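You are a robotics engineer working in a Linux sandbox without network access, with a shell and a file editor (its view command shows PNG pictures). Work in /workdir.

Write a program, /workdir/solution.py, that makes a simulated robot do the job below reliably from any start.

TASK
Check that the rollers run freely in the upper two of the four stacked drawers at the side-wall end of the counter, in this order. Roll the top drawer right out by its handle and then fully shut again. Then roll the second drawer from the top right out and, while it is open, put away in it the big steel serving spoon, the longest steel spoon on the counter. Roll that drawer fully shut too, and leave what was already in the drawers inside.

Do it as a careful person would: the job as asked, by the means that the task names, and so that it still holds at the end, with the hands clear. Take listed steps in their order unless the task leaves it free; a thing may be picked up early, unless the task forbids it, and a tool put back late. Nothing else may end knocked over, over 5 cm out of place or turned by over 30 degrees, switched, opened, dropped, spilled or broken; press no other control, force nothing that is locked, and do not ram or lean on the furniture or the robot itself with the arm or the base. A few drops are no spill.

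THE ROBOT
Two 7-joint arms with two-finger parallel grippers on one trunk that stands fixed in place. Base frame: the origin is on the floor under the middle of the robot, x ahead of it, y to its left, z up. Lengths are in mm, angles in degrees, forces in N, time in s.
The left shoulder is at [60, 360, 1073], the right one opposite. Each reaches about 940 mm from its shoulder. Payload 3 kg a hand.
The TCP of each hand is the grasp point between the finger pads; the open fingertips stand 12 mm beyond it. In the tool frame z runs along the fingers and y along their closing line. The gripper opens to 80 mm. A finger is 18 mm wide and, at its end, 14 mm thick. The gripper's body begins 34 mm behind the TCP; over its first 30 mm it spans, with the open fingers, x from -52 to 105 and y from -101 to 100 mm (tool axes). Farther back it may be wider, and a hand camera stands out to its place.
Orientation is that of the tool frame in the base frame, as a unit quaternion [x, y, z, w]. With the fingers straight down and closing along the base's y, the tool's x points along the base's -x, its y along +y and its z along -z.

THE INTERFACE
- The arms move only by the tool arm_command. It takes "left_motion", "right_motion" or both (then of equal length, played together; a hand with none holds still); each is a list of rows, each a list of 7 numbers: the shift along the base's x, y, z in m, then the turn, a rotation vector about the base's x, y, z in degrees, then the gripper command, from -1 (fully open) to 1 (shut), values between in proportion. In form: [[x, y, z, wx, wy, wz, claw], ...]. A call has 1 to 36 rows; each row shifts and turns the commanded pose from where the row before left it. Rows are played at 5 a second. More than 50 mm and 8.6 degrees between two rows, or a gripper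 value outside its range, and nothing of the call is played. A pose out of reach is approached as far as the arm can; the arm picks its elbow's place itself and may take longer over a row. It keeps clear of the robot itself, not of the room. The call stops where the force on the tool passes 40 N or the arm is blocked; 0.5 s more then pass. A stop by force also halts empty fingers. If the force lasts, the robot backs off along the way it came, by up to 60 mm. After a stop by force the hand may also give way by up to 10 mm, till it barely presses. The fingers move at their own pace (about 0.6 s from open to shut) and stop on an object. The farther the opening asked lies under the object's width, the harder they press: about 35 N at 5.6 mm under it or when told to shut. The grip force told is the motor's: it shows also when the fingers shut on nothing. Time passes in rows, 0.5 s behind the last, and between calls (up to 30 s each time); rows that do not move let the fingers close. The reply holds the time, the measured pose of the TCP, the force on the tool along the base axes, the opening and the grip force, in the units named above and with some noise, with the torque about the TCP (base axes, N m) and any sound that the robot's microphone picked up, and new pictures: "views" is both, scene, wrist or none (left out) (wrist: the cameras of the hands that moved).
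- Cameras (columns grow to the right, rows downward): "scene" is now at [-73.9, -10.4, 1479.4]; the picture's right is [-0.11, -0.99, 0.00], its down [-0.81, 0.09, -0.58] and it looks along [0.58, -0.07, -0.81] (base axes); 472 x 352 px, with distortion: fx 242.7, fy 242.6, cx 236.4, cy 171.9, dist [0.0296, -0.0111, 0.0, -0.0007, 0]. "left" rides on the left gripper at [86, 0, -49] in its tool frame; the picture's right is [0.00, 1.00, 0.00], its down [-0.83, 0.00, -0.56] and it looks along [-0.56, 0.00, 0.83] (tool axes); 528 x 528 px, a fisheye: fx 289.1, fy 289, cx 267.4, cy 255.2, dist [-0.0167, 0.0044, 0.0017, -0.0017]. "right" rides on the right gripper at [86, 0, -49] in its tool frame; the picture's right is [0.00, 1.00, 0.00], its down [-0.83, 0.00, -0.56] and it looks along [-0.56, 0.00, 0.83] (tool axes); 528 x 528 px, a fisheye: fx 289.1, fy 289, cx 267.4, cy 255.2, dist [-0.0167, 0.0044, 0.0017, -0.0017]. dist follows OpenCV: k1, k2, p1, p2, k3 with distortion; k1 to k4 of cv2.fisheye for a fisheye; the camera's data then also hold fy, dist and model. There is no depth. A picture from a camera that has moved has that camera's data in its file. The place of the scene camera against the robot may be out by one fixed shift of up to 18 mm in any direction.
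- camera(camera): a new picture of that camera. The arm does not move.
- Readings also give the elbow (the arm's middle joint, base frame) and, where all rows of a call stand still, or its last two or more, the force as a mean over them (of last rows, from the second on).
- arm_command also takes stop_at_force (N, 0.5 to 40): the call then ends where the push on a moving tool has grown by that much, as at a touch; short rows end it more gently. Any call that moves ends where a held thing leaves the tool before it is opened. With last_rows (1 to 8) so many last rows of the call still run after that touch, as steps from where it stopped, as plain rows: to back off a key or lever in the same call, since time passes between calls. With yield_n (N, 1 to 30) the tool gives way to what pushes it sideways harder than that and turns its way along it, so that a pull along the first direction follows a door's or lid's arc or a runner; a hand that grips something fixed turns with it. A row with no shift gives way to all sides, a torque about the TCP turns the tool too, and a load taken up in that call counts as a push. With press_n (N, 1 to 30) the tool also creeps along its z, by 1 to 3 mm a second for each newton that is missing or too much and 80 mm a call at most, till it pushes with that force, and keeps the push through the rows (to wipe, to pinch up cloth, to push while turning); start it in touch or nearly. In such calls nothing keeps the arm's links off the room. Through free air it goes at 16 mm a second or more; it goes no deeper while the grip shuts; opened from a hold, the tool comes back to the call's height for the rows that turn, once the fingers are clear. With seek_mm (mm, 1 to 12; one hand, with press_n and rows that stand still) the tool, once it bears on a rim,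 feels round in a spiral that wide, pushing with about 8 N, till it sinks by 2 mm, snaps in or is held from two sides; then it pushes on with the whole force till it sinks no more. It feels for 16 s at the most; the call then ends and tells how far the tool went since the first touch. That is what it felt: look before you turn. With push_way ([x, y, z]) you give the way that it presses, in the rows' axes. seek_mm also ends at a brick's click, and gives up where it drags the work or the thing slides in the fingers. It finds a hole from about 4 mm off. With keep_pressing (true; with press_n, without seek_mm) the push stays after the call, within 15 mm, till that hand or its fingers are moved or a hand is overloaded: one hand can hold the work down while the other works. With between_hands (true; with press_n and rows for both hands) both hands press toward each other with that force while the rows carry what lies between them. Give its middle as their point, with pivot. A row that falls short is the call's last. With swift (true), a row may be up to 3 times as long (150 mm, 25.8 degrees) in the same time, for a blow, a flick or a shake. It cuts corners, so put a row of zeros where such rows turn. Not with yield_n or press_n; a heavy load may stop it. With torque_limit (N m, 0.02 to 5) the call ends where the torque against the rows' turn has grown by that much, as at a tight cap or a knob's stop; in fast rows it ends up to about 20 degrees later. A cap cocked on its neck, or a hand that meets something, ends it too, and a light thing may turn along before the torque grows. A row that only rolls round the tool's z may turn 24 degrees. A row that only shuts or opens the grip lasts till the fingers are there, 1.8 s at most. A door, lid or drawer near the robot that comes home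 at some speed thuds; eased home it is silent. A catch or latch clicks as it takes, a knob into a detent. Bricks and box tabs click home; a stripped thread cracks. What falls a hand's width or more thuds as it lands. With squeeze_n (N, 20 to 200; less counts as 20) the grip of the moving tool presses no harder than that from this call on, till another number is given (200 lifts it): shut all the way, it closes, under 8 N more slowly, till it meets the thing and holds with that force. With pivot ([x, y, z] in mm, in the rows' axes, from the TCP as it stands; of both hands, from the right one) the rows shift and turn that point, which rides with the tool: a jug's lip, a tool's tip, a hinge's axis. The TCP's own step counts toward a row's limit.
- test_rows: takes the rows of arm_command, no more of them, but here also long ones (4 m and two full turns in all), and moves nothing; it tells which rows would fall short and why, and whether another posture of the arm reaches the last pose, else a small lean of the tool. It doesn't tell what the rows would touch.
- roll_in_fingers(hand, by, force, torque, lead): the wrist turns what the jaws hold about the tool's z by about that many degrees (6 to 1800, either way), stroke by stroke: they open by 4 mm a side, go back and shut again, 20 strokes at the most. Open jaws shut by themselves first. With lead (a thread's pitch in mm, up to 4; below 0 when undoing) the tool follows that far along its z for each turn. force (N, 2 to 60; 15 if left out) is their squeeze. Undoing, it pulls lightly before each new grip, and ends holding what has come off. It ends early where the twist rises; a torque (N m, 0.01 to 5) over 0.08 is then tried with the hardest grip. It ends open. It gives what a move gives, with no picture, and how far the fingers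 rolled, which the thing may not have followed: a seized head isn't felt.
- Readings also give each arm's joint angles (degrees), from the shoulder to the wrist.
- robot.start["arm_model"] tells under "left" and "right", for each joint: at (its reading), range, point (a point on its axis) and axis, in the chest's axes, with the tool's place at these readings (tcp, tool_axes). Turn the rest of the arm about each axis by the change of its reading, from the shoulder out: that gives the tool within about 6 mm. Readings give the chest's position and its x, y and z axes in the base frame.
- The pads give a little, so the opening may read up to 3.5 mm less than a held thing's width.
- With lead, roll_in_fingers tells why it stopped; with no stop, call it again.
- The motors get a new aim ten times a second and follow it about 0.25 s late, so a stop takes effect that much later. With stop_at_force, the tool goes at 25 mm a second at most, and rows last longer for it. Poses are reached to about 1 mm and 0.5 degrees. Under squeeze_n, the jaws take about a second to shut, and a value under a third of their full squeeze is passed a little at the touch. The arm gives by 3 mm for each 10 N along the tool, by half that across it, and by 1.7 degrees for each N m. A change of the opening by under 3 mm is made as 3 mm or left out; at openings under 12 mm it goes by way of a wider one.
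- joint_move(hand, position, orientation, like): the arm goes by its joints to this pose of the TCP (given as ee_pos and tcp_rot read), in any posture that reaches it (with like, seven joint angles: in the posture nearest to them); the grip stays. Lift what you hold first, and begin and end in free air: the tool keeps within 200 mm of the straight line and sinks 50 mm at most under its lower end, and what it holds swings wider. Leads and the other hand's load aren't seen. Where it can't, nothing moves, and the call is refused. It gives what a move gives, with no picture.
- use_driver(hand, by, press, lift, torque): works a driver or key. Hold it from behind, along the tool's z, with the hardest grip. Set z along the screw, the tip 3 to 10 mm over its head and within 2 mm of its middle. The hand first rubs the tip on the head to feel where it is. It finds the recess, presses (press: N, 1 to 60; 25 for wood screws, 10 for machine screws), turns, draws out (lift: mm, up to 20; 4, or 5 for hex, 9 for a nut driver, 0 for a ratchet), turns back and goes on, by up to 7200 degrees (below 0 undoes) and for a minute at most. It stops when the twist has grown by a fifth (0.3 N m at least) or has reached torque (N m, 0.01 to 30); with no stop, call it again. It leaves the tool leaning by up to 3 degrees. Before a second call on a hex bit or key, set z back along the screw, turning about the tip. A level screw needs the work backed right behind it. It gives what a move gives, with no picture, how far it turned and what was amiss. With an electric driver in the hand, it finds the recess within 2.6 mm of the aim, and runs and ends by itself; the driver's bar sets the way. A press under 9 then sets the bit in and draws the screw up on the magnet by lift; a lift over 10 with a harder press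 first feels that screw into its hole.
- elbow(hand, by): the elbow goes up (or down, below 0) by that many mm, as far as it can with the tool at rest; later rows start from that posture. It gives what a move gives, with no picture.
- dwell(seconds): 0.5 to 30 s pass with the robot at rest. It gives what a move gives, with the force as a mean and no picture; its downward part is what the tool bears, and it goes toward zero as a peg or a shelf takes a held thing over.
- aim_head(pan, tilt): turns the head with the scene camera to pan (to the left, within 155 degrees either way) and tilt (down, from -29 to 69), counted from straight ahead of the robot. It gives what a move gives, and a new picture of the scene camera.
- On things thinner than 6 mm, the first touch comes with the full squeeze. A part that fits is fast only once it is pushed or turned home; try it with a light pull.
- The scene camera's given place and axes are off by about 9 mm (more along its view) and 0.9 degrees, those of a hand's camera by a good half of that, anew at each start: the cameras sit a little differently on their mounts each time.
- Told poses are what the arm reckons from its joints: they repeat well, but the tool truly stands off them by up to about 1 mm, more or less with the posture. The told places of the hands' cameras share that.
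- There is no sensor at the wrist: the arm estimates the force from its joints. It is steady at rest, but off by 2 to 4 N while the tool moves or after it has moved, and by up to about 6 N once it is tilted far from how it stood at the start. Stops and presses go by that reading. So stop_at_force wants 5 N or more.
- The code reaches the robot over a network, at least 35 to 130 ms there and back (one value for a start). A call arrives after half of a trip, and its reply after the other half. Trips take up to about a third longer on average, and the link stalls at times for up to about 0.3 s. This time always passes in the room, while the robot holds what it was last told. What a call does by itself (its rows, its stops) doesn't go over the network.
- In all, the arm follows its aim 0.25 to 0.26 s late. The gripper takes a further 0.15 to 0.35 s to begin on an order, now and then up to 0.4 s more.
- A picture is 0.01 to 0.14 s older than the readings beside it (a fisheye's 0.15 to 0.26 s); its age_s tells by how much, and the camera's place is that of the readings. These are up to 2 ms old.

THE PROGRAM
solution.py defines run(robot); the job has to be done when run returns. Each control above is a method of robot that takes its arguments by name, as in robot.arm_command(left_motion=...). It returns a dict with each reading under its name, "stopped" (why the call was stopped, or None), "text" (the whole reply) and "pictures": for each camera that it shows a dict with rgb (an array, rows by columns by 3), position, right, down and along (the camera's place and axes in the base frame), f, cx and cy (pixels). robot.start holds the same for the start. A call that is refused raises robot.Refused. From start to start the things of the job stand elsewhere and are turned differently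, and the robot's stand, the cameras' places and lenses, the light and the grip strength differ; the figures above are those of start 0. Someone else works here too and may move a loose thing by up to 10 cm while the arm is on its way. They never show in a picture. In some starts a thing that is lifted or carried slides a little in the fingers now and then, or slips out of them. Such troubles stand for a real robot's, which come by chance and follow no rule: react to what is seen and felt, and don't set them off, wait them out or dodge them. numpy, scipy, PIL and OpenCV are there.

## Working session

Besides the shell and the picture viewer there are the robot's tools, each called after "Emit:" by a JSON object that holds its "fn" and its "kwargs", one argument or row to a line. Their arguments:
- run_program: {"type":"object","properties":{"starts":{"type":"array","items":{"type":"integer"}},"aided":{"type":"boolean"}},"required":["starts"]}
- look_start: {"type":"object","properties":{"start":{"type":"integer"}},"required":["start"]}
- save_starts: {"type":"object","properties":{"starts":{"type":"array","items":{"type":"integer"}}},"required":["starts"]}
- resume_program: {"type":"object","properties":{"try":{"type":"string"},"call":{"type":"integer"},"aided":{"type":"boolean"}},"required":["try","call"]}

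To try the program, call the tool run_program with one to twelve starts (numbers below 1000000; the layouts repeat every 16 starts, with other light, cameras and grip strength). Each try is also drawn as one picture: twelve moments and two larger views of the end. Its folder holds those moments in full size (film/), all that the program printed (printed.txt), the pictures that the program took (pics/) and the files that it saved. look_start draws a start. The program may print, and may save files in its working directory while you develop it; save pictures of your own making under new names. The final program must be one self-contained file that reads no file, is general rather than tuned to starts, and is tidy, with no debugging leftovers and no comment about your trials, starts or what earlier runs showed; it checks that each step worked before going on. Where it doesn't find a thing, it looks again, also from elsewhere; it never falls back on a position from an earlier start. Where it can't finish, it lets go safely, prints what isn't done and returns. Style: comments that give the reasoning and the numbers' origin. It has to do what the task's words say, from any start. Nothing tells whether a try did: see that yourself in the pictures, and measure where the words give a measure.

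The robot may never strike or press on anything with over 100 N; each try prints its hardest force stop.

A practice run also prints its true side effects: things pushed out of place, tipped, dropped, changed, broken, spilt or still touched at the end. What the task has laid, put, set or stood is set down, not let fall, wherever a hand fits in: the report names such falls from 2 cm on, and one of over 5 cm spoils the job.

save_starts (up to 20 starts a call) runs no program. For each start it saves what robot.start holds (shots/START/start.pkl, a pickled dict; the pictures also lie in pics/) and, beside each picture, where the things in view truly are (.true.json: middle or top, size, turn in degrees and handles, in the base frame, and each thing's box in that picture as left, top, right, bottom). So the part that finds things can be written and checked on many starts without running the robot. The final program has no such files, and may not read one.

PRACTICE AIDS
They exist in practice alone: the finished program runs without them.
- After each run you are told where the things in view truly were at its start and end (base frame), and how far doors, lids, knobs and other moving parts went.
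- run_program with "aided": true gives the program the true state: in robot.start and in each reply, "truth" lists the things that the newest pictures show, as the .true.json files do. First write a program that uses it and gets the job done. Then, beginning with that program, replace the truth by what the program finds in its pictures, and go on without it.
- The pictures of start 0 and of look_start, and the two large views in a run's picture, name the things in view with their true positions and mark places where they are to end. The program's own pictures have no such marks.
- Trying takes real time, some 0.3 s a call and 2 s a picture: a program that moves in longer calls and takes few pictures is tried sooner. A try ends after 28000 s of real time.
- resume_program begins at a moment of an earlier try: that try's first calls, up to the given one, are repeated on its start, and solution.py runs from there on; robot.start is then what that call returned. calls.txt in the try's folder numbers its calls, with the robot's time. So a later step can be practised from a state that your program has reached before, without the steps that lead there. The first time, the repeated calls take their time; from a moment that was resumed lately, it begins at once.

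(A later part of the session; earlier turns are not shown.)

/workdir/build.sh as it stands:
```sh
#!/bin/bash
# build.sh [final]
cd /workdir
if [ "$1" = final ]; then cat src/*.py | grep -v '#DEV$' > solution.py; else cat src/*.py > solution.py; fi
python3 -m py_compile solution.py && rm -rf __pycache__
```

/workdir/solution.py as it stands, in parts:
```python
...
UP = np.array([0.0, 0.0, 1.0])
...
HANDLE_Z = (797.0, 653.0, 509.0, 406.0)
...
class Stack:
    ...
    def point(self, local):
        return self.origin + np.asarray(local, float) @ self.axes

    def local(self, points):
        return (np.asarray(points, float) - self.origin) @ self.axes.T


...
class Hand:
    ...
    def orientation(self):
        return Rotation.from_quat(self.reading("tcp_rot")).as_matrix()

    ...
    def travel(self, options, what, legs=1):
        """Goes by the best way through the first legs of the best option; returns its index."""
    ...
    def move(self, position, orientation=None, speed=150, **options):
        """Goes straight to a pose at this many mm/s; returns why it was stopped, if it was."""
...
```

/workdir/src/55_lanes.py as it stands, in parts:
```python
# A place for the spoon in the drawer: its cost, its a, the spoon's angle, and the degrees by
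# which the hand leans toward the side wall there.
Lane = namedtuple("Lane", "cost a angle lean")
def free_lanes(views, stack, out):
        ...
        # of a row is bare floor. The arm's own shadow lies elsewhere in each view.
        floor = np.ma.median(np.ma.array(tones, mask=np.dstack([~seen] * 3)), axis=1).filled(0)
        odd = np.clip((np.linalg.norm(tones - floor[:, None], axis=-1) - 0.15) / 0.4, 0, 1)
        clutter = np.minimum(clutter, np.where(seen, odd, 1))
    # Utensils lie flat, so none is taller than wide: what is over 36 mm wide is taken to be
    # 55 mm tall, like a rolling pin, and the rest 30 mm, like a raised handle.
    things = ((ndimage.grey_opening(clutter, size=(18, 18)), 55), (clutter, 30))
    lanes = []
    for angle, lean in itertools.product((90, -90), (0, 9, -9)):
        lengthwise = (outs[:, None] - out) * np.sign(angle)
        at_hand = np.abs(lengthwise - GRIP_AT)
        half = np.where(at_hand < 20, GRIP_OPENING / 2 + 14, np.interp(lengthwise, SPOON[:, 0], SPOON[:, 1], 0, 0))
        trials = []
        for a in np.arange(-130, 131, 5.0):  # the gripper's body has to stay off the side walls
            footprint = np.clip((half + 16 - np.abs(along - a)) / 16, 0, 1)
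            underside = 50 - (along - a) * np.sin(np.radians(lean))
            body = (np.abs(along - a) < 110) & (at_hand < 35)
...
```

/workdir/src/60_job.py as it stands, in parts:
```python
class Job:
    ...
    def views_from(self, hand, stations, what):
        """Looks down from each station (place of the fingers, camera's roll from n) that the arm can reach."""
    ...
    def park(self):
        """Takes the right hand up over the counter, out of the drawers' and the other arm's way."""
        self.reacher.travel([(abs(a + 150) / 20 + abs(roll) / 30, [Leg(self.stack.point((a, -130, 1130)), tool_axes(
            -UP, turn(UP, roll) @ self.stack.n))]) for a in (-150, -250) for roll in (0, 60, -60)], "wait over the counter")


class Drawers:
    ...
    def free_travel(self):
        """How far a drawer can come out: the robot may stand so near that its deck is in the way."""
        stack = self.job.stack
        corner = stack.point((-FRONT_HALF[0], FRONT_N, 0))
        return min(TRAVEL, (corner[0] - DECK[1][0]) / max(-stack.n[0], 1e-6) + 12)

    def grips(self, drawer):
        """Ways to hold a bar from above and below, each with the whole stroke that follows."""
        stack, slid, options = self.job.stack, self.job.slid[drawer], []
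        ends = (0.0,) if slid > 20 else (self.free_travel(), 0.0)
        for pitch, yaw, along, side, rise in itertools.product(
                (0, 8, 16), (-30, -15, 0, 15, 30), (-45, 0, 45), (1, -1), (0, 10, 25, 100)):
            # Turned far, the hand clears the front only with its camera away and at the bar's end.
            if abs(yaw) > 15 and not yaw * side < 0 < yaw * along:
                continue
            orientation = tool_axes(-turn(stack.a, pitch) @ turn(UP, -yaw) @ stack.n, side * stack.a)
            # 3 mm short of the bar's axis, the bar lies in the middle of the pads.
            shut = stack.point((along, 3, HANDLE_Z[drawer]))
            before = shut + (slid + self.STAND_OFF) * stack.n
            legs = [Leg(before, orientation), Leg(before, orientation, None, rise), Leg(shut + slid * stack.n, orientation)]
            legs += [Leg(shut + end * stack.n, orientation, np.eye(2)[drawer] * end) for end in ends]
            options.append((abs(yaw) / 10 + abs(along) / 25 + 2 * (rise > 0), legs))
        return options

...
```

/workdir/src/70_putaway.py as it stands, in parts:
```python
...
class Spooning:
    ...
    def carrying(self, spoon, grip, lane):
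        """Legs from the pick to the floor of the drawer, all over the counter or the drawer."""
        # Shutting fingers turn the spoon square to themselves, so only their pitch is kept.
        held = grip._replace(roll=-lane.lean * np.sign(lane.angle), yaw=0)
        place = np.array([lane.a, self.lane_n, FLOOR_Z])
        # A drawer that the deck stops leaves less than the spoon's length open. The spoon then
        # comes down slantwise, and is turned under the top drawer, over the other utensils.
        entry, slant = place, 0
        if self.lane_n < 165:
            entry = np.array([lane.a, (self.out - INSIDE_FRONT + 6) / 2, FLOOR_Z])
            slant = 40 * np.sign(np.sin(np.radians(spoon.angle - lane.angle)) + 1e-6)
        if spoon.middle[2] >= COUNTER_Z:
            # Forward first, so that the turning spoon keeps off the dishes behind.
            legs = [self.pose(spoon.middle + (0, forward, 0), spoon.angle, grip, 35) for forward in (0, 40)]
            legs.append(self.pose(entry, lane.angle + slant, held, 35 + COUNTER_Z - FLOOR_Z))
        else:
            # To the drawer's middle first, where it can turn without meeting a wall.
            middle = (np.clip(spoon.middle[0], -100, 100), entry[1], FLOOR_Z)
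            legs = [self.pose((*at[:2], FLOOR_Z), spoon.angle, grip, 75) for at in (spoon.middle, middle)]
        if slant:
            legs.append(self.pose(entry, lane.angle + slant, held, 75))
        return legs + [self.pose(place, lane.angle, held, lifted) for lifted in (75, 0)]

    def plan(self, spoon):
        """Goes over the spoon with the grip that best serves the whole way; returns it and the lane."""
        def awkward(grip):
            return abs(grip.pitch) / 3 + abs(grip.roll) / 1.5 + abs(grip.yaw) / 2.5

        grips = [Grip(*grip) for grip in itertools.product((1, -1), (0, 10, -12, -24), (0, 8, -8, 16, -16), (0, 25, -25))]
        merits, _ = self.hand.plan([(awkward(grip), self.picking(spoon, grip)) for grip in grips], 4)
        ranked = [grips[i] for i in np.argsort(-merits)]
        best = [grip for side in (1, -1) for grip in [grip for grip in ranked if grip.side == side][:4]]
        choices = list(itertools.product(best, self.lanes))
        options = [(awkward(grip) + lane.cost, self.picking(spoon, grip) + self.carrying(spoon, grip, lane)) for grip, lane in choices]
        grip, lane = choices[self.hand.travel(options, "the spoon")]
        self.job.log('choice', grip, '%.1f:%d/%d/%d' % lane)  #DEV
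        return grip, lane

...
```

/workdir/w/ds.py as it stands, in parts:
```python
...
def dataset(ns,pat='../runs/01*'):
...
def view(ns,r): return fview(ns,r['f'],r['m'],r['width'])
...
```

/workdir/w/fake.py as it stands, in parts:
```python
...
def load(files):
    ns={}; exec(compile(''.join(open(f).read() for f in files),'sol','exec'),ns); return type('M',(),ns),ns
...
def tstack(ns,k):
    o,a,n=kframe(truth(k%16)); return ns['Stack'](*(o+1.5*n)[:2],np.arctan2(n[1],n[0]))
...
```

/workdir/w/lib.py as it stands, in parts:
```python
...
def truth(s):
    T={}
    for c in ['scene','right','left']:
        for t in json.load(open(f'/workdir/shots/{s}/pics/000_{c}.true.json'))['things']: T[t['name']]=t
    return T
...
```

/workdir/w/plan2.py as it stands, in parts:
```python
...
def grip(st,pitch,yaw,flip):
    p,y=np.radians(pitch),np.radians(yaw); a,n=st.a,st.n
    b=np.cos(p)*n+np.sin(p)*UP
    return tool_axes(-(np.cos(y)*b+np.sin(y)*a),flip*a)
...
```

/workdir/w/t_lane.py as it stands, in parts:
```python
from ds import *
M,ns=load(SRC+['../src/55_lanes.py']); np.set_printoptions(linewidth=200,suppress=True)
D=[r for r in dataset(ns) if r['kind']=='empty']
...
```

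```bash
cd /workdir && for k in 1 3 7 8 10 13 14 15 26 27; do echo "== $k"; grep -v "plan\|stop \| at \|fit\|coarse" runs/014_start$k/log.txt | sed -n '/lanes/,$p' | awk '!/ leg /{print} / leg /{l=$0; n++; if ($NF<7.5||$NF>8.5) print}' | cut -c1-140; done | cut -c1-130 | head -230
```

```text
== 1
98.3 lanes 0.1:20/-90/0 0.4:20/90/0 0.7:130/90/0 2.3:20/-90/-9 2.3:20/-90/9 2.5:20/90/9 2.7:20/90/-9 2.8:-95/90/9 3.0:130/90/-9 3.
104.2     true spoon [-143.  -40.  916.] 4 tilt 0 [905.0, 927.0]
104.2 search [-141.  -41.  905.] 4.5 0.47
114.2 choice Grip(side=-1, pitch=0, roll=0, yaw=0) 2.8:-95/90/9
115.3     true spoon [-143.  -40.  916.] 4 tilt 0 [905.0, 927.0]
115.3 search [-140.  -40.  905.] 4.0 0.53
125.7 pick 7.8 [-117.2  -38.6  920.4] 37.5
147.5     true spoon [-94. 234. 627.] 90 tilt 3 [615.0, 639.0]
147.5 lies [-95. 230. 617.] 90.0 0.49
158.4 roll 25 23.6 10.8 [-7.  2.  2.] None
160.4 roll -15 -0.1 10.8 [-2.  3.  2.] click
== 3
99.0 lanes 0.1:25/-90/0 0.2:25/90/0 0.9:130/90/0 2.3:-100/90/9 2.4:25/-90/-9 2.4:25/-90/9 2.5:25/90/-9 2.5:25/90/9 2.5:130/-90/0 2
104.9     true spoon [-178. -142.  916.] 123 tilt 0 [905.0, 927.0]
104.9 search [-176. -145.  905.] 124.0 0.56
114.1 choice Grip(side=1, pitch=0, roll=0, yaw=0) 2.3:-100/90/9
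115.2     true spoon [-178. -142.  916.] 123 tilt 0 [905.0, 927.0]
115.2 search [-180. -138.  905.] 124.0 0.53
125.9 pick 7.9 [-194.2 -118.1  920.6] 41.4
147.2     true spoon [-101.  232.  628.] 90 tilt 14 [609.0, 646.0]
147.2 lies [-100.  230.  617.] 92.0 0.55
156.8 roll 25 23.2 10.8 [-10.  -1.   1.] None
158.8 roll -15 -0.1 10.8 [-2.  1. -3.] click
== 7
100.6 lanes 0.2:20/-90/0 0.5:15/90/0 1.2:125/90/0 2.4:20/-90/-9 2.4:20/-90/9 2.6:-105/90/9 2.8:15/90/-9 2.8:15/90/9 3.0:125/-90/0 
106.6     true spoon [-177.  -92.  916.] -26 tilt 0 [905.0, 927.0]
106.6 search [-179.  -92.  905.] 333.5 0.63
116.1 choice Grip(side=-1, pitch=0, roll=0, yaw=0) 0.5:15/90/0
117.2     true spoon [-177.  -92.  916.] -26 tilt 0 [905.0, 927.0]
117.2 search [-177.  -93.  905.] 333.5 0.59
127.4 pick 7.8 [-155.3 -104.2  921.1] 36.6
150.6     true spoon [ 14. 237. 627.] 90 tilt 0 [617.0, 638.0]
150.6 lies [ 13. 234. 617.] 90.0 0.6
159.9     true spoon [ 14. 237. 627.] 90 tilt 0 [617.0, 638.0]
159.9 locate 475.49398253722006 475.49398253722006
184.5 grip 10.9 [-45.9 477.7 655. ] 37.0
188.9 roll 25 27.5 10.9 [-4.  6.  6.] None
191.2 roll -15 0.0 10.9 [ 1.  3. -0.] click
== 8
93.4 lanes 0.5:130/90/0 0.9:20/90/0 1.3:25/-90/0 2.8:130/90/-9 2.8:130/90/9 2.9:-105/90/9 3.0:125/-90/0 3.2:20/90/-9 3.2:20/90/9 3
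99.2     true spoon [-101. -150.  916.] 62 tilt 0 [905.0, 927.0]
99.2 search [-102. -151.  905.] 61.5 0.52
107.3 choice Grip(side=1, pitch=0, roll=-8, yaw=0) 2.9:-105/90/9
108.4     true spoon [-101. -150.  916.] 62 tilt 0 [905.0, 927.0]
108.4 search [-100. -151.  905.] 61.5 0.58
118.4 pick 7.7 [ -88.9 -129.8  922.7] 30.9
139.4     true spoon [-105.  237.  627.] 90 tilt 0 [617.0, 638.0]
139.4 lies [-105.  238.  617.] 90.0 0.55
149.0 roll 25 23.3 10.8 [0. 1. 1.] None
150.9 roll -15 -0.2 10.8 [3. 2. 2.] click
== 10
98.8 lanes 0.2:25/-90/0 0.3:20/90/0 1.1:130/90/0 2.4:130/-90/0 2.5:25/-90/-9 2.5:25/-90/9 2.5:20/90/-9 2.5:20/90/9 3.3:-100/90/9 3
105.5     true spoon [-178. -209.  916.] 165 tilt 0 [905.0, 927.0]
105.5 search [-177. -207.  905.] 164.5 0.47
115.5 choice Grip(side=1, pitch=0, roll=16, yaw=0) 2.5:20/90/9
116.6     true spoon [-178. -209.  916.] 165 tilt 0 [905.0, 927.0]
116.6 search [-177. -210.  905.] 164.5 0.68
127.5 pick 0.0 [-200.1 -202.8  927. ] 26.9
139.9     true spoon [-245. -213.  916.] 165 tilt 14 [898.0, 935.0]
139.9 search [-241. -206.  905.] 164.0 0.47
149.8 choice Grip(side=1, pitch=0, roll=16, yaw=0) 2.5:20/90/9
150.8     true spoon [-245. -213.  916.] 165 tilt 14 [898.0, 935.0]
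150.8 search [-245. -212.  905.] 165.5 0.61
161.5 pick 7.2 [-268.3 -206.7  926.1] 38.2
162.5 leg [-268. -206.  962.] [ 0.3  0.2 -0.1] 7.2
163.4 leg [-269. -166.  962.] [-0.5 -0.3 -0.1] 7.2
168.8 leg [ 21. 259. 960.] [ 1.4 -0.1  1. ] 7.2
171.8 leg [ 21. 260. 711.] [0.5 0.7 0.8] 7.2
175.8 leg [ 21. 261. 640.] [0.2 0.8 4.7] 7.2
184.3     true spoon [ 30. 235. 627.] 88 tilt 0 [617.0, 638.0]
184.3 lies [ 30. 234. 617.] 88.0 0.7
193.8 roll 25 24.4 10.8 [-3. -2.  0.] None
195.7 roll -15 0.2 10.8 [-1.  2.  0.] click
== 13
89.8 lanes 0.3:20/90/0 0.4:25/-90/0 0.6:130/90/0 2.4:-105/90/9 2.5:20/90/-9 2.5:20/90/9 2.6:25/-90/-9 2.6:25/-90/9 2.9:130/90/-9 2
95.5     true spoon [-124. -188.  916.] 160 tilt 0 [905.0, 927.0]
95.5 search [-121. -186.  905.] 160.0 0.55
106.3 choice Grip(side=1, pitch=0, roll=8, yaw=0) 0.4:25/-90/0
107.3     true spoon [-124. -188.  916.] 160 tilt 0 [905.0, 927.0]
107.3 search [-122. -188.  905.] 159.5 0.6
117.5 pick 7.8 [-145.2 -179.6  922.7] 31.3
118.8 leg [-145. -180.  958.] [-0.2 -0.4  0.4] 0.0
118.8 SLIP [-145. -180.  958.] None
130.7     true spoon [-112. -186.  916.] 161 tilt 0 [905.0, 927.0]
130.7 search [-111. -185.  905.] 162.0 0.56
139.9 choice Grip(side=1, pitch=0, roll=8, yaw=0) 0.4:25/-90/0
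140.9     true spoon [-112. -186.  916.] 161 tilt 0 [905.0, 927.0]
140.9 search [-111. -186.  905.] 161.5 0.57
151.4 pick 7.8 [-132.9 -178.9  923.5] 31.3
174.3     true spoon [ 25. 209. 628.] -90 tilt 14 [609.0, 646.0]
174.3 lies [ 25. 209. 617.] -90.0 0.58
185.0 roll 25 23.0 11.4 [-2. -0. -4.] None
186.9 roll -15 0.1 11.4 [-1.  2. -3.] click
== 14
93.6 lanes 0.6:130/90/0 0.9:20/90/0 1.3:25/-90/0 2.4:130/-90/0 2.7:-105/90/9 2.9:130/90/-9 2.9:130/90/9 3.1:20/90/-9 3.1:20/90/9 3
99.4     true spoon [-183. -110.  916.] -133 tilt 0 [905.0, 927.0]
99.4 search [-182. -110.  905.] 227.0 0.56
110.6 choice Grip(side=1, pitch=0, roll=0, yaw=0) 2.7:-105/90/9
111.6     true spoon [-183. -110.  916.] -133 tilt 0 [905.0, 927.0]
111.6 search [-182. -111.  905.] 226.5 0.6
121.5 pick 8.0 [-199.4 -129.1  921.1] 27.6
144.8     true spoon [-107.  239.  628.] 91 tilt 14 [609.0, 646.0]
144.8 lies [-107.  239.  617.] 90.0 0.61
154.3 roll 25 22.8 10.9 [-5. -3. -1.] None
156.1 roll -15 0.6 10.9 [ 0. -7. -1.] click
== 15
90.3 lanes 0.2:20/90/0 0.4:25/-90/0 2.4:20/90/-9 2.4:20/90/9 2.5:25/-90/-9 2.6:25/-90/9 3.1:-95/90/9 3.7:130/90/0 5.2:-80/-90/9 5.
95.8     true spoon [-190. -176.  916.] -16 tilt 0 [905.0, 927.0]
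95.8 search [-189. -174.  905.] 343.5 0.54
104.9 choice Grip(side=-1, pitch=0, roll=0, yaw=-25) 0.4:25/-90/0
106.0     true spoon [-190. -176.  916.] -16 tilt 0 [905.0, 927.0]
106.0 search [-189. -174.  905.] 344.0 0.61
116.5 pick 1.3 [-165.9 -180.2  920.4] 38.9
127.8     true spoon [-191. -171.  916.] -7 tilt 13 [898.0, 934.0]
127.8 search [-188. -169.  905.] 353.0 0.47
138.1 choice Grip(side=-1, pitch=0, roll=-8, yaw=0) 0.2:20/90/0
139.2     true spoon [-191. -171.  916.] -7 tilt 13 [898.0, 934.0]
139.2 search [-195. -170.  905.] 351.5 0.56
149.6 pick 7.9 [-171.6 -173.6  922.9] 39.0
171.9     true spoon [ 17. 214. 628.] 93 tilt 17 [608.0, 647.0]
171.9 lies [ 16. 215. 617.] 92.0 0.51
182.5 roll 25 23.4 11.2 [-3.  1. -1.] None
184.4 roll -15 0.3 11.2 [-4.  6. -0.] click
== 26
94.8 lanes 0.5:20/90/0 0.6:130/90/0 0.7:25/-90/0 2.5:130/-90/0 2.5:-105/90/9 2.7:20/90/-9 2.7:20/90/9 2.8:130/90/-9 2.8:130/90/9 2
100.9     true spoon [-179. -210.  916.] 166 tilt 0 [905.0, 927.0]
100.9 search [-178. -208.  905.] 165.5 0.52
110.5 choice Grip(side=1, pitch=0, roll=16, yaw=0) 2.5:-105/90/9
111.7     true spoon [-179. -210.  916.] 166 tilt 0 [905.0, 927.0]
111.7 search [-179. -209.  905.] 165.5 0.68
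122.3 pick 8.0 [-201.3 -203.1  926.7] 22.5
145.1     true spoon [-93. 237. 628.] 89 tilt 17 [608.0, 647.0]
145.1 lies [-91. 237. 617.] 88.0 0.58
154.7 roll 25 24.5 11.0 [-3.  2.  1.] None
156.5 roll -15 -0.1 11.0 [ 5. -5. -2.] click
== 27
94.9 lanes 0.6:130/90/0 1.0:20/90/0 1.2:25/-90/0 2.7:130/-90/0 2.8:-100/90/9 2.8:130/90/-9 2.8:130/90/9 3.3:20/90/-9 3.3:20/90/9 3
100.8     true spoon [ -94. -188.  916.] 167 tilt 0 [905.0, 927.0]
100.8 search [ -93. -187.  905.] 166.5 0.57
110.4 choice Grip(side=1, pitch=-12, roll=0, yaw=0) 3.6:-90/-90/9
111.5     true spoon [ -94. -188.  916.] 167 tilt 0 [905.0, 927.0]
111.5 search [ -91. -189.  905.] 166.0 0.6
121.8 pick 8.2 [-114.1 -183.7  921.3] 29.4
160.6     true spoon [ -94. -189.  916.] 166 tilt 0 [905.0, 927.0]
160.6 search [ -94. -189.  905.] 165.5 0.58
170.3 choice Grip(side=1, pitch=-12, roll=0, yaw=0) 3.3:20/90/9
171.4     true spoon [ -94. -189.  916.] 166 tilt 0 [905.0, 927.0]
171.4 search [ -92. -190.  905.] 165.5 0.61
182.5 pick 7.9 [-114.8 -184.3  920.6] 29.0
183.7 leg [-115. -184.  956.] [-0.1  0.1  0. ] 0.0
183.7 SLIP [-115. -184.  956.] None
195.9     true spoon [ -89. -188.  916.] 167 tilt 3 [904.0, 928.0]
195.9 search [ -89. -188.  905.] 166.0 0.54
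204.2 choice Grip(side=1, pitch=-12, roll=0, yaw=0) 3.3:20/90/9
205.3     true spoon [ -89. -188.  916.] 167 tilt 3 [904.0, 928.0]
205.3 search [ -86. -190.  905.] 166.0 0.55
215.0 pick 8.1 [-109.4 -183.9  921.3] 29.3
218.6 leg [-89. -77. 956.] [ 164.7 -315.    -3.8] 0.0
218.6 SLIP [-89. -77. 956.] None
230.4     true spoon [ -71. -122.  916.] 170 tilt 14 [898.0, 935.0]
230.4 search [ -71. -126.  905.] 173.0 0.41
237.2     true spoon [ -71. -122.  916.] 170 tilt 14 [898.0, 935.0]
237.2 search [ -75. -122.  905.] 170.0 0.46
245.6 choice Grip(side=1, pitch=0, roll=8, yaw=0) 2.8:-100/90/9
246.7     true spoon [ -71. -122.  916.] 170 tilt 14 [898.0, 935.0]
246.7 search [ -70. -123.  905.] 170.0 0.53
257.6 pick 7.6 [ -94.2 -118.9  923.7] 29.0
279.3     true spoon [-93. 237. 628.] 88 tilt 14 [609.0, 646.0]
279.3 lies [-92. 237. 617.] 88.0 0.58
288.8 roll 25 24.2 10.8 [-5.  2.  1.] None
290.6 roll -15 1.0 10.9 [5. 0. 0.] click
```

View /workdir/runs/014_start1/film.png

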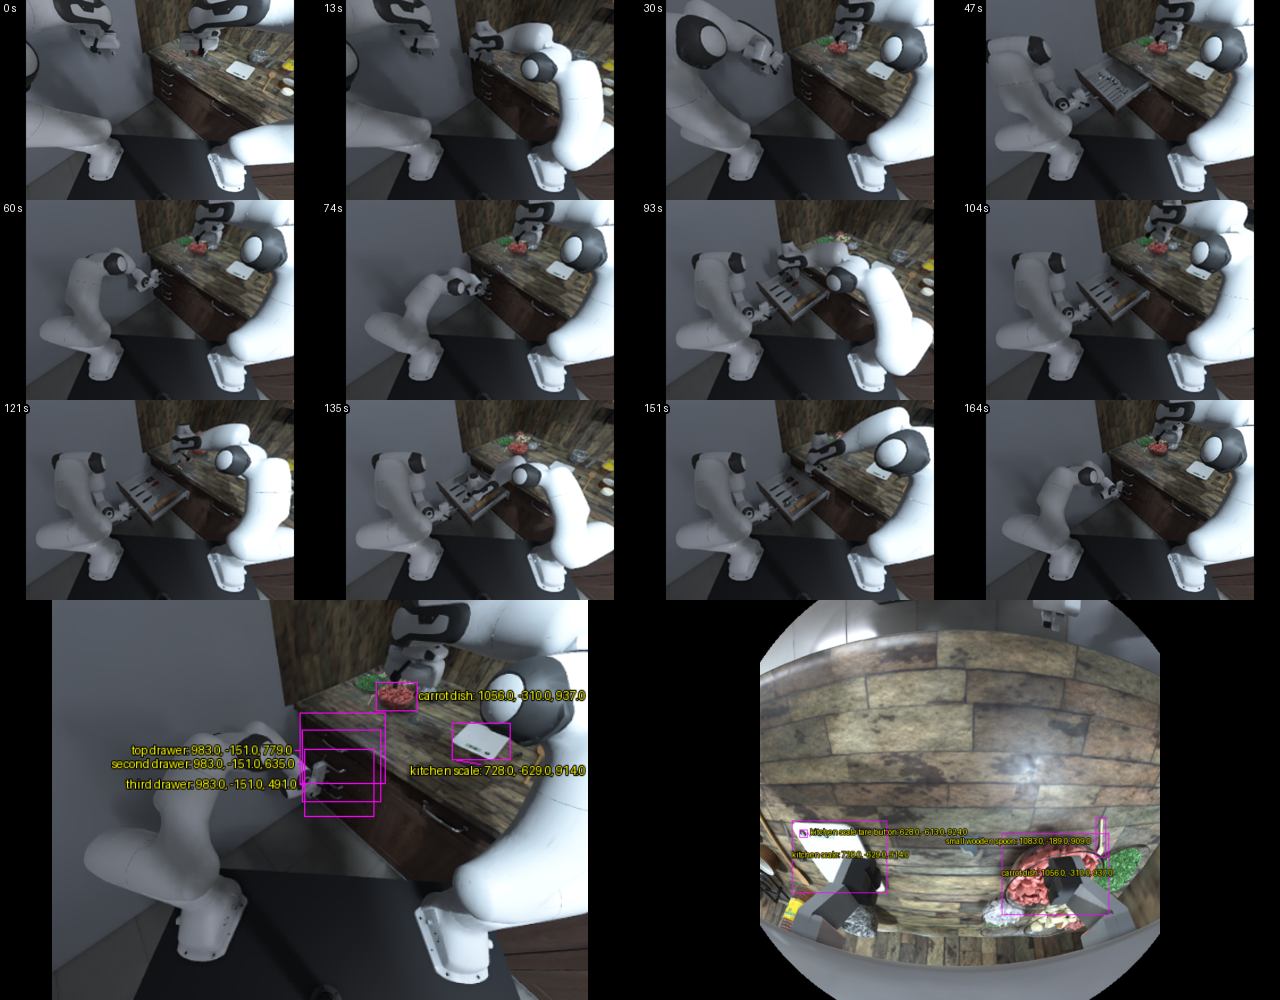

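```bash
cd /workdir && sed -n '/^121.8/,/^160.6/p' runs/014_start27/log.txt | cut -c1-220; sed -n '/^215.0/,/^230.4/p' runs/014_start27/log.txt | cut -c1-260; grep -n "" runs/014_start27/calls.txt | sed -n '95,108p' | cut -c1-200; grep "40 N" runs/014_start1/log.txt | cut -c1-200; grep -B3 -A3 "40 N" runs/014_start1/log.txt | cut -c1-150; grep -h " leg " runs/014*/log.txt | awk '$0 ~ /6[0-9][0-9]\.\]/' | cut -c1-100
```

```text
121.8 pick 8.2 [-114.1 -183.7  921.3] 29.4
122.8 leg [-114. -183.  956.] [ 0.3  0.4 -0.4] 8.2
123.8 leg [-115. -144.  957.] [-0.2 -0.9  0.6] 8.2
128.6 leg [-91. 213. 960.] [-0.4 -0.6 -0.2] 8.1
131.6 leg [-90. 214. 713.] [-0.7  0.4  1.3] 8.1
135.2   stop right [-90.2 213.4 654.4] 7.9 stopped in row 15 (right hand): the force on the tool changed by as much as was asked; the commanded pose now  None
135.2 leg [-90. 213. 654.] [-0.5  0.2 17.3] 7.9
148.1   stop right [-112.9 -183.6  920.9] 7.9 stopped in row 9 (right hand): the force on the tool changed by as much as was asked; the commanded pose now l None
155.8 plan right 0 merit 57 gap 135 slack 22 84 108
159.4 at look for the spoon [-151. -130. 1131.] [ 6. 41.  5. 50. -4. 89. 54.] miss 1.2
160.6     true spoon [ -94. -189.  916.] 166 tilt 0 [905.0, 927.0]
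215.0 pick 8.1 [-109.4 -183.9  921.3] 29.3
216.0 leg [-109. -184.  956.] [0.2 0.2 0.3] 8.1
217.2 leg [-110. -144.  956.] [-0.3 -0.3 -0.3] 8.1
218.6   stop right [-89.1 -77.4 956.3] 0.0 stopped in row 4 (right hand): the held thing left the tool; the commanded pose is now the measured one None
218.6 leg [-89. -77. 956.] [ 164.7 -315.    -3.8] 0.0
218.6 SLIP [-89. -77. 956.] None
226.2 plan right 0 merit 57 gap 189 slack 22 101 108
229.3 at look for the spoon [-151. -131. 1129.] [ 7. 41.  4. 50. -2. 89. 54.] miss 1.3
230.4     true spoon [ -71. -122.  916.] 170 tilt 14 [898.0, 935.0]
95:95 212.4 s arm_command
96:96 215.0 s arm_command
97:97 216.0 s arm_command
98:98 217.2 s arm_command
99:99 218.6 s arm_command
100:100 221.2 s arm_command
101:101 223.2 s arm_command
102:102 226.2 s arm_command
103:103 227.8 s arm_command
104:104 229.3 s arm_command
105:105 230.4 s dwell
106:106 230.5 s camera
107:107 234.5 s arm_command
108:108 236.1 s arm_command
75.1   stop left [-46.2   3.  654.6] 10.8 stopped in row 1 (left hand): the force on the tool passed its limit at 40 N (the readings are from after the  None
68.7 at the handle [-45.  73. 652.] [ 12.  71.  11.  83. 145.  46. -84.] miss 0.6
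69.8     true spoon [-143.  -40.  916.] 5 tilt 0 [905.0, 927.0]
69.8 fit [89, 86, 41, 68] [-3.00e-01  1.00e-01  7.97e+02] 0.5 [ 4.5  3.9 -0.8 -0.2  0.  -0.2]
75.1   stop left [-46.2   3.  654.6] 10.8 stopped in row 1 (left hand): the force on the tool passed its limit at 40 N (the readings are from after th
77.5 grip 10.8 [-46.4   2.9 654.6] 38.0
79.1 roll 20 18.7 10.8 [-1. -6.  2.] None
83.3 roll 435.0 435.9 10.8 [ 7. -2.  1.] None
138.6 leg [-95. 259. 650.] [ 0.3 -0.8 14.9] 7.8
175.8 leg [ 21. 261. 640.] [0.2 0.8 4.7] 7.2
165.2 leg [ 26. 185. 635.] [0.6 0.9 2.1] 7.8
136.1 leg [-105.  262.  650.] [-0.3  0.1 14.5] 8.0
163.2 leg [ 20. 234. 635.] [-0.1  0.5  2.2] 7.9
136.0 leg [-105.  260.  650.] [ 0.5 -0.7 14. ] 8.0
135.2 leg [-90. 213. 654.] [-0.5  0.2 17.3] 7.9
270.3 leg [-101.  261.  650.] [-0.2 -0.6 14.4] 7.6
138.5 leg [-100.  260.  650.] [-0.5 -0.2 14.1] 7.9
142.0 leg [ 14. 261. 633.] [-0.5  0.8  0.1] 7.8
130.8 leg [-105.  261.  650.] [-0.2  0.3 14.2] 7.7
```

```bash
cd /workdir && python3 - <<'EOF'
p='src/70_putaway.py'; s=open(p).read()
s=s.replace("roll=-lane.lean * np.sign(lane.angle)","roll=lane.lean * np.sign(lane.angle)")
s=s.replace("abs(grip.yaw) / 2.5","abs(grip.yaw) / 0.8").replace("(0, 25, -25))]","(0, 20, -20))]")
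open(p,'w').write(s)
p='src/55_lanes.py'; s=open(p).read()
s=s.replace("(0, 9, -9)","(0, 5, -6, -12)").replace("which the hand leans toward the side wall there","which the wrist leans toward the side wall there")
open(p,'w').write(s)
p='src/60_job.py'; s=open(p).read()
s=s.replace("shut = stack.point((along, 3, HANDLE_Z[drawer]))","shut = stack.point((along, 0, HANDLE_Z[drawer])) - 3 * orientation[:, 2]")
open(p,'w').write(s)
EOF
./build.sh; cd w; cat > dry2.py <<'EOF'
from ds import *
import pickle,os
M,ns=load(['../solution.py']); np.set_printoptions(linewidth=200,suppress=True); UP=ns['UP']
class F(Fake):
    def arm_command(s,**k):
        k.pop('stop_at_force',0); r=super().arm_command(**k); r['stopped']=None; return r
ns['Hand'].view=lambda s:None
ns['Job'].log=lambda s,*a:setattr(s,'last',a) if a[0]=='plan' else setattr(s,'choice',a) if a[0]=='choice' else None
D=dataset(ns); E=[r for r in D if r['kind']=='empty']
def setup(k):
    job=ns['Job'](F(k,ns)); st=job.stack=tstack(ns,k)
    list(job.views_from(job.reacher,(((-60,110,1000),-30),((-60,110,1000),30)),'x')); job.park(); d=ns['Drawers'](job); out=d.free_travel(); out-=4*(out<475)
    for dr in(0,1):
        o=d.grips(dr); legs=o[d.hand.travel(o,'h',legs=2)][1]; d.hand.move(legs[2].position); d.hand.move(legs[2].position+out*st.n)
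        if dr==0: d.hand.move(legs[2].position); d.hand.move(legs[2].position+70*st.n)
    job.slid[1]=out
    if d.hand is job.reacher: d.hand.move(d.hand.position+70*st.n)
    S=ns['Spooning'](job); list(ns['itertools'].islice(job.views_from(S.hand,S.over_drawer,'x'),2))
    e=[r for r in E if abs(r['slid'][1]-out)<12]; e=[r for r in e if r['f'][:20]==e[0]['f'][:20]][:2]
    lanes=ns['free_lanes']([view(ns,r) for r in e],e[0]['st'],S.lane_n); S.lanes=[l for l in lanes if l.cost<lanes[0].cost+8]
    next(job.views_from(S.hand,S.OVER_COUNTER,'x')); return job,S
if __name__=='__main__':
  N=int(sys.argv[1])
  for k in map(int,sys.argv[2:]):
    job,S=setup(k); st=job.stack; t=truth(k)['serving spoon']; u=np.array([np.cos(np.radians(t['yaw'])),np.sin(np.radians(t['yaw'])),0])@st.axes.T
    c,ang=st.local(t['centre']),np.degrees(np.arctan2(u[1],u[0])); s0=job.robot.st; rng=np.random.default_rng(k)
    print('==',k,' '.join('%.1f:%d/%d/%d'%l for l in S.lanes))
    for i in range(N):
        while True:
            d=100*np.exp(1j*rng.uniform(0,6.28))*(i>0)*rng.uniform(.6,1); m=np.array([c[0]+d.real,c[1]+d.imag,905]); an=ang+(i>0)*rng.uniform(-15,15)
            if -305<m[1]-134*abs(np.sin(np.radians(an))) and m[1]<-25 or i==0: break
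        job.robot.st=job.state=s0
        try: g,l=S.plan(ns['Spoon'](m,an,1)); print('  ',m[:2].round(),round(an),tuple(g),job.choice[2],*job.last[3:],flush=True)
        except ns['Trouble'] as e: print('  ',m[:2].round(),round(an),'NO WAY',flush=True)
EOF
time (OMP_NUM_THREADS=1 python3 dry2.py 6 0 1 2 3 4 5 6 7 > d0.txt 2>&1 & OMP_NUM_THREADS=1 python3 dry2.py 6 8 9 10 11 12 13 14 15 > d1.txt 2>&1; wait); cat d0.txt d1.txt | cut -c1-190
```

```text
== 0 0.4:20/90/0 0.6:25/-90/0 1.7:20/90/5 1.9:25/-90/5 1.9:20/90/-6 2.1:25/-90/-6 2.3:-95/90/5 2.5:130/90/0 3.4:20/90/-12 3.6:25/-90/-12 3.8:130/90/5 4.0:130/90/-6 5.0:-80/-90/5 5.5:125/-90/
   [-124. -155.] 17 (-1, 0, 0, 0) 0.4:20/90/0 merit 54 gap 31 slack 31 216 544
   [ -32. -145.] 29 (-1, 0, 0, 0) 0.4:20/90/0 merit 55 gap 31 slack 30 187 544
   [-194. -210.] 18 (-1, 0, -16, 0) 0.4:20/90/0 merit 36 gap 22 slack 31 216 544
   [ -39. -192.] 2 (-1, 0, -16, 0) 0.4:20/90/0 merit 42 gap 28 slack 29 246 544
   [ -86. -203.] 24 (-1, 0, -16, 0) 0.4:20/90/0 merit 42 gap 28 slack 30 216 544
   [-81. -71.] 18 (-1, 0, 0, 0) 0.4:20/90/0 merit 55 gap 31 slack 30 187 544
== 1 0.2:20/-90/0 0.4:25/90/0 0.8:130/90/0 1.5:20/-90/5 1.5:25/90/5 1.7:20/-90/-6 1.9:25/90/-6 2.0:-90/90/5 2.0:130/90/5 2.3:130/90/-6 2.5:130/-90/0 2.7:-70/-90/5 3.2:20/-90/-12 3.4:25/90/-1
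   [-143.  -43.] 5 (-1, 0, 0, 0) 2.0:-90/90/5 merit 47 gap 24 slack 21 32 576
   [-74. -66.] 3 (-1, -12, -8, 0) 2.0:-90/90/5 merit 28 gap 15 slack 19 19 576
   [-107. -110.] 6 (-1, -12, 0, 0) 2.0:-90/90/5 merit 34 gap 15 slack 19 22 576
   [-54. -27.] 6 (-1, -12, -8, 0) 2.0:-90/90/5 merit 28 gap 15 slack 19 16 576
   [-56. -64.] 6 (-1, -12, -16, 0) 2.0:-90/90/5 merit 23 gap 15 slack 19 19 2304
   [-207.  -49.] 9 (-1, 0, 0, 0) 2.0:-90/90/5 merit 47 gap 24 slack 21 23 576
== 2 0.4:20/90/0 0.6:25/-90/0 1.7:20/90/5 1.9:25/-90/5 1.9:20/90/-6 2.1:25/-90/-6 2.3:-95/90/5 2.5:130/90/0 3.4:20/90/-12 3.6:25/-90/-12 3.8:130/90/5 4.0:130/90/-6 5.0:-80/-90/5 5.5:125/-90/
   [ -42. -207.] -167 (1, 0, 16, 0) 0.6:25/-90/0 merit 30 gap 17 slack 33 226 544
   [  28. -161.] -160 (1, 0, 0, 0) 0.6:25/-90/0 merit 52 gap 28 slack 33 264 544
   [ -19. -149.] -174 (1, 0, 0, 0) 0.6:25/-90/0 merit 54 gap 31 slack 33 338 544
   [ -88. -275.] -177 (1, 0, 0, 0) 0.6:25/-90/0 merit 25 gap 2 slack 33 1244 2176
   [-121. -171.] -169 (1, 0, 8, 0) 0.6:25/-90/0 merit 47 gap 28 slack 35 256 544
   [ -95. -164.] -172 (1, 0, 0, 0) 0.6:25/-90/0 merit 49 gap 25 slack 34 221 544
== 3 0.2:20/-90/0 0.4:25/90/0 0.8:130/90/0 1.5:20/-90/5 1.5:25/90/5 1.7:20/-90/-6 1.9:25/90/-6 2.0:-90/90/5 2.0:130/90/5 2.3:130/90/-6 2.5:130/-90/0 2.7:-70/-90/5 3.2:20/-90/-12 3.4:25/90/-1
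   [-173. -146.] 124 (1, 0, 0, 0) 2.0:-90/90/5 merit 47 gap 24 slack 24 36 576
   [-229. -178.] 122 (1, 0, 0, 0) 2.0:-90/90/5 merit 47 gap 24 slack 24 36 576
   [-239. -138.] 131 (1, 0, 0, 0) 2.0:-90/90/5 merit 47 gap 24 slack 24 40 576
   [-116.  -97.] 125 (1, 0, 0, 0) 2.0:-90/90/5 merit 48 gap 24 slack 25 34 576
   [-249. -111.] 131 (1, 0, 0, 0) 2.0:-90/90/5 merit 47 gap 24 slack 23 39 576
   [-105. -166.] 128 (-1, 10, -8, 0) 2.0:-90/90/5 merit 38 gap 25 slack 23 35 576
== 4 0.2:20/-90/0 0.4:25/90/0 0.8:130/90/0 1.5:20/-90/5 1.5:25/90/5 1.7:20/-90/-6 1.9:25/90/-6 2.0:-90/90/5 2.0:130/90/5 2.3:130/90/-6 2.5:130/-90/0 2.7:-70/-90/5 3.2:20/-90/-12 3.4:25/90/-1
   [-151. -147.] -34 (-1, 0, 0, 0) 0.2:20/-90/0 merit 55 gap 31 slack 25 193 576
   [ -78. -106.] -38 (-1, 0, 0, 0) 0.2:20/-90/0 merit 55 gap 31 slack 25 188 576
   [-130. -211.] -23 (-1, 0, -16, 0) 0.2:20/-90/0 merit 29 gap 15 slack 25 185 576
   [-244. -173.] -35 (-1, 0, -8, 0) 0.2:20/-90/0 merit 48 gap 29 slack 25 199 576
   [-234. -108.] -19 (-1, 0, 0, 0) 0.2:20/-90/0 merit 55 gap 31 slack 25 200 576
   [-219.  -75.] -21 (-1, 0, 0, 0) 0.2:20/-90/0 merit 55 gap 31 slack 25 198 576
== 5 0.2:20/-90/0 0.4:25/90/0 0.8:130/90/0 1.5:20/-90/5 1.5:25/90/5 1.7:20/-90/-6 1.9:25/90/-6 2.0:-90/90/5 2.0:130/90/5 2.3:130/90/-6 2.5:130/-90/0 2.7:-70/-90/5 3.2:20/-90/-12 3.4:25/90/-1
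   [-141. -142.] 74 (1, 0, 0, 0) 0.4:25/90/0 merit 55 gap 31 slack 19 217 576
   [-155.  -81.] 71 (1, 0, 0, 0) 0.4:25/90/0 merit 55 gap 31 slack 19 209 576
   [-193. -108.] 60 (1, 0, 0, 0) 0.4:25/90/0 merit 55 gap 31 slack 19 207 576
   [ -55. -142.] 66 (1, 0, 0, 0) 0.4:25/90/0 merit 55 gap 31 slack 20 203 576
   [-232. -102.] 86 (1, 0, 0, 0) 0.4:25/90/0 merit 55 gap 31 slack 19 210 576
   [-154.  -47.] 61 (1, 0, 0, 0) 0.4:25/90/0 merit 55 gap 31 slack 18 221 576
== 6 0.2:20/-90/0 0.4:25/90/0 0.8:130/90/0 1.5:20/-90/5 1.5:25/90/5 1.7:20/-90/-6 1.9:25/90/-6 2.0:-90/90/5 2.0:130/90/5 2.3:130/90/-6 2.5:130/-90/0 2.7:-70/-90/5 3.2:20/-90/-12 3.4:25/90/-1
   [-173. -162.] -5 (-1, 0, 0, 0) 2.0:-90/90/5 merit 47 gap 24 slack 30 113 576
   [-243.  -91.] -1 (-1, 0, 0, 0) 2.0:-90/90/5 merit 47 gap 24 slack 31 117 576
   [-207. -227.] 0 (-1, 0, -16, 0) 2.0:-90/90/5 merit 24 gap 12 slack 30 389 2304
   [-129. -119.] 6 (-1, 0, 0, 0) 2.0:-90/90/5 merit 47 gap 24 slack 30 115 576
   [ -74. -156.] 5 (-1, -12, -8, 0) 2.0:-90/90/5 merit 28 gap 15 slack 27 68 576
   [-160. -222.] -14 (-1, 0, -16, 0) 2.0:-90/90/5 merit 24 gap 12 slack 25 374 2304
== 7 0.2:20/-90/0 0.4:25/90/0 0.8:130/90/0 1.5:20/-90/5 1.5:25/90/5 1.7:20/-90/-6 1.9:25/90/-6 2.0:-90/90/5 2.0:130/90/5 2.3:130/90/-6 2.5:130/-90/0 2.7:-70/-90/5 3.2:20/-90/-12 3.4:25/90/-1
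   [-177.  -95.] -26 (-1, 0, 0, 0) 0.4:25/90/0 merit 55 gap 31 slack 29 306 576
   [-84. -91.] -17 (-1, 0, 0, 0) 0.4:25/90/0 merit 55 gap 31 slack 42 316 576
   [-248.  -80.] -33 (-1, 0, 0, 0) 0.4:25/90/0 merit 54 gap 31 slack 18 292 576
   [-271. -127.] -17 (-1, 0, 0, 0) 0.4:25/90/0 merit 54 gap 31 slack 20 297 576
   [-249. -163.] -35 (-1, 0, 0, 0) 0.4:25/90/0 merit 54 gap 29 slack 25 282 576
   [-98. -77.] -27 (-1, 0, 0, 0) 0.4:25/90/0 merit 55 gap 31 slack 39 312 576
== 8 0.2:20/-90/0 0.4:25/90/0 0.8:130/90/0 1.5:20/-90/5 1.5:25/90/5 1.7:20/-90/-6 1.9:25/90/-6 2.0:-90/90/5 2.0:130/90/5 2.3:130/90/-6 2.5:130/-90/0 2.7:-70/-90/5 3.2:20/-90/-12 3.4:25/90/-1
   [-100. -151.] 62 (1, 0, -8, 0) 2.0:-90/90/5 merit 42 gap 24 slack 23 81 576
   [-169. -122.] 50 (1, 0, 0, 0) 2.0:-90/90/5 merit 47 gap 24 slack 19 85 576
   [-169. -141.] 55 (1, 0, 0, 0) 2.0:-90/90/5 merit 47 gap 24 slack 23 86 576
   [-73. -89.] 71 (1, 0, -8, 0) 2.0:-90/90/5 merit 42 gap 24 slack 23 74 576
   [-162. -118.] 65 (1, 0, 0, 0) 2.0:-90/90/5 merit 48 gap 24 slack 23 90 576
   [-56. -90.] 56 (1, 10, -8, 0) 2.0:-90/90/5 merit 39 gap 25 slack 19 85 576
== 9 1.6:15/-90/0 2.4:20/-90/-6 2.6:15/-90/5 3.5:-90/-90/5 3.9:20/-90/-12 4.7:20/90/5 6.3:-95/90/5 6.7:20/90/-6 7.3:20/90/0 8.2:20/90/-12 8.7:125/-90/0 9.3:125/-90/-6
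   [-111. -117.] -59 (-1, 0, 0, 0) 1.6:15/-90/0 merit 53 gap 31 slack 23 242 384
   [ -96. -204.] -47 (-1, 0, -16, 0) 1.6:15/-90/0 merit 34 gap 21 slack 21 207 384
   [-184.  -86.] -72 (-1, 0, 0, 0) 1.6:15/-90/0 merit 53 gap 31 slack 22 242 384
   [ -18. -113.] -45 (-1, 0, 0, 0) 1.6:15/-90/0 merit 53 gap 31 slack 23 242 384
   [ -96. -188.] -53 (-1, 0, -8, 0) 1.6:15/-90/0 merit 43 gap 26 slack 22 208 384
   [-138.  -31.] -66 (-1, 0, 0, 0) 1.6:15/-90/0 merit 53 gap 31 slack 22 225 384
== 10 0.2:20/-90/0 0.4:25/90/0 0.8:130/90/0 1.5:20/-90/5 1.5:25/90/5 1.7:20/-90/-6 1.9:25/90/-6 2.0:-90/90/5 2.0:130/90/5 2.3:130/90/-6 2.5:130/-90/0 2.7:-70/-90/5 3.2:20/-90/-12 3.4:25/90/-
   [-176. -212.] 166 (1, 0, 16, 0) 2.0:-90/90/5 merit 32 gap 20 slack 22 98 576
   [-128. -147.] 155 (1, 0, 0, 0) 2.0:-90/90/5 merit 47 gap 24 slack 23 108 576
   [ -87. -237.] 161 (1, -12, 16, 0) 2.7:-70/-90/5 merit 14 gap 13 slack 14 70 2304
   [-256. -253.] 176 (1, 0, 0, 0) 2.0:-90/90/5 merit 24 gap 2 slack 23 369 2304
   [-116. -238.] 173 (1, -12, 16, 0) 2.7:-70/-90/5 merit 20 gap 12 slack 22 145 2304
   [-114. -138.] 158 (1, 0, 0, 0) 2.0:-90/90/5 merit 47 gap 24 slack 23 108 576
== 11 0.2:20/-90/0 0.4:25/90/0 0.8:130/90/0 1.5:20/-90/5 1.5:25/90/5 1.7:20/-90/-6 1.9:25/90/-6 2.0:-90/90/5 2.0:130/90/5 2.3:130/90/-6 2.5:130/-90/0 2.7:-70/-90/5 3.2:20/-90/-12 3.4:25/90/-
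   [ -94. -189.] 167 (-1, 10, 8, 0) 2.0:-90/90/5 merit 33 gap 24 slack 16 93 576
   [ -29. -177.] 180 (1, -12, 16, 0) 3.2:20/-90/-12 merit 3 gap 17 slack 5 60 2304
   [ -35. -161.] 180 (1, -12, 16, 0) 2.7:-70/-90/5 merit 22 gap 15 slack 20 91 2304
   [-148. -241.] 167 (1, 0, 16, 0) 2.0:-90/90/5 merit 24 gap 12 slack 23 356 2304
   [-131. -249.] 156 (1, -12, 16, 0) 2.7:-70/-90/5 merit 20 gap 12 slack 21 277 2304
   [ -74. -273.] 167 NO WAY
== 12 0.4:20/90/0 0.6:25/-90/0 1.7:20/90/5 1.9:25/-90/5 1.9:20/90/-6 2.1:25/-90/-6 2.3:-95/90/5 2.5:130/90/0 3.4:20/90/-12 3.6:25/-90/-12 3.8:130/90/5 4.0:130/90/-6 5.0:-80/-90/5 5.5:125/-90
   [-100.  -92.] -2 (-1, 0, 0, 0) 0.4:20/90/0 merit 55 gap 31 slack 35 336 544
   [-69. -25.] -10 (-1, 0, 0, 0) 0.4:20/90/0 merit 55 gap 31 slack 34 336 544
   [-131. -149.] 10 (-1, 0, 0, 0) 0.4:20/90/0 merit 55 gap 31 slack 35 219 544
   [ -63. -139.] -1 (-1, 0, 0, 0) 0.4:20/90/0 merit 55 gap 31 slack 34 334 544
   [-45. -48.] -4 (-1, 0, 0, 0) 0.4:20/90/0 merit 55 gap 31 slack 34 335 544
   [-176.  -69.] 11 (-1, 0, 0, 0) 0.4:20/90/0 merit 55 gap 31 slack 36 240 544
== 13 0.4:20/90/0 0.6:25/-90/0 1.7:20/90/5 1.9:25/-90/5 1.9:20/90/-6 2.1:25/-90/-6 2.3:-95/90/5 2.5:130/90/0 3.4:20/90/-12 3.6:25/-90/-12 3.8:130/90/5 4.0:130/90/-6 5.0:-80/-90/5 5.5:125/-90
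   [-122. -189.] 160 (1, 0, 8, 0) 0.6:25/-90/0 merit 45 gap 26 slack 32 320 544
   [-127. -126.] 173 (1, 0, 0, 0) 0.6:25/-90/0 merit 54 gap 31 slack 34 344 544
   [-168. -228.] 172 (1, 0, 16, 0) 0.6:25/-90/0 merit 26 gap 12 slack 33 307 544
   [ -51. -196.] 169 (1, 0, 16, 0) 0.6:25/-90/0 merit 42 gap 28 slack 31 319 544
   [ -55. -151.] 170 (1, 0, 0, 0) 0.6:25/-90/0 merit 54 gap 31 slack 32 342 544
   [-190. -145.] 149 (1, 0, 0, 0) 0.6:25/-90/0 merit 54 gap 31 slack 34 344 544
== 14 0.2:20/-90/0 0.4:25/90/0 0.8:130/90/0 1.5:20/-90/5 1.5:25/90/5 1.7:20/-90/-6 1.9:25/90/-6 2.0:-90/90/5 2.0:130/90/5 2.3:130/90/-6 2.5:130/-90/0 2.7:-70/-90/5 3.2:20/-90/-12 3.4:25/90/-
   [-181. -113.] -133 (-1, 0, 0, 0) 2.7:-70/-90/5 merit 47 gap 24 slack 21 89 576
   [-127. -179.] -132 (-1, 0, 8, 0) 2.7:-70/-90/5 merit 41 gap 24 slack 23 85 576
   [-174. -202.] -134 (-1, 0, 16, 0) 2.7:-70/-90/5 merit 34 gap 23 slack 24 93 576
   [-262. -153.] -146 (1, 0, 0, 0) 2.0:-90/90/5 merit 47 gap 24 slack 25 92 576
   [-235. -184.] -136 (-1, 0, 8, 0) 2.7:-70/-90/5 merit 40 gap 23 slack 25 93 576
   [-250. -116.] -128 (-1, 0, 0, 0) 2.7:-70/-90/5 merit 47 gap 24 slack 25 93 576
== 15 0.4:20/90/0 0.6:25/-90/0 1.7:20/90/5 1.9:25/-90/5 1.9:20/90/-6 2.1:25/-90/-6 2.3:-95/90/5 2.5:130/90/0 3.4:20/90/-12 3.6:25/-90/-12 3.8:130/90/5 4.0:130/90/-6 5.0:-80/-90/5 5.5:125/-90
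   [-190. -176.] -16 (-1, 0, -8, 0) 0.4:20/90/0 merit 42 gap 23 slack 26 244 544
   [-111. -153.] -27 (-1, 0, 0, 0) 0.4:20/90/0 merit 54 gap 31 slack 25 255 544
   [-205. -249.] -17 (-1, 0, 0, 0) 0.4:20/90/0 merit 25 gap 2 slack 26 254 544
   [-100. -190.] -6 (-1, 0, -16, 0) 0.4:20/90/0 merit 41 gap 27 slack 25 239 544
   [-282. -209.] -30 (-1, 0, -16, 0) 0.4:20/90/0 merit 29 gap 16 slack 27 240 544
   [-132. -225.] -24 (-1, 0, -16, 0) 0.4:20/90/0 merit 26 gap 12 slack 24 252 544
real	5m17.176s
user	10m10.554s
sys	0m5.249s
```

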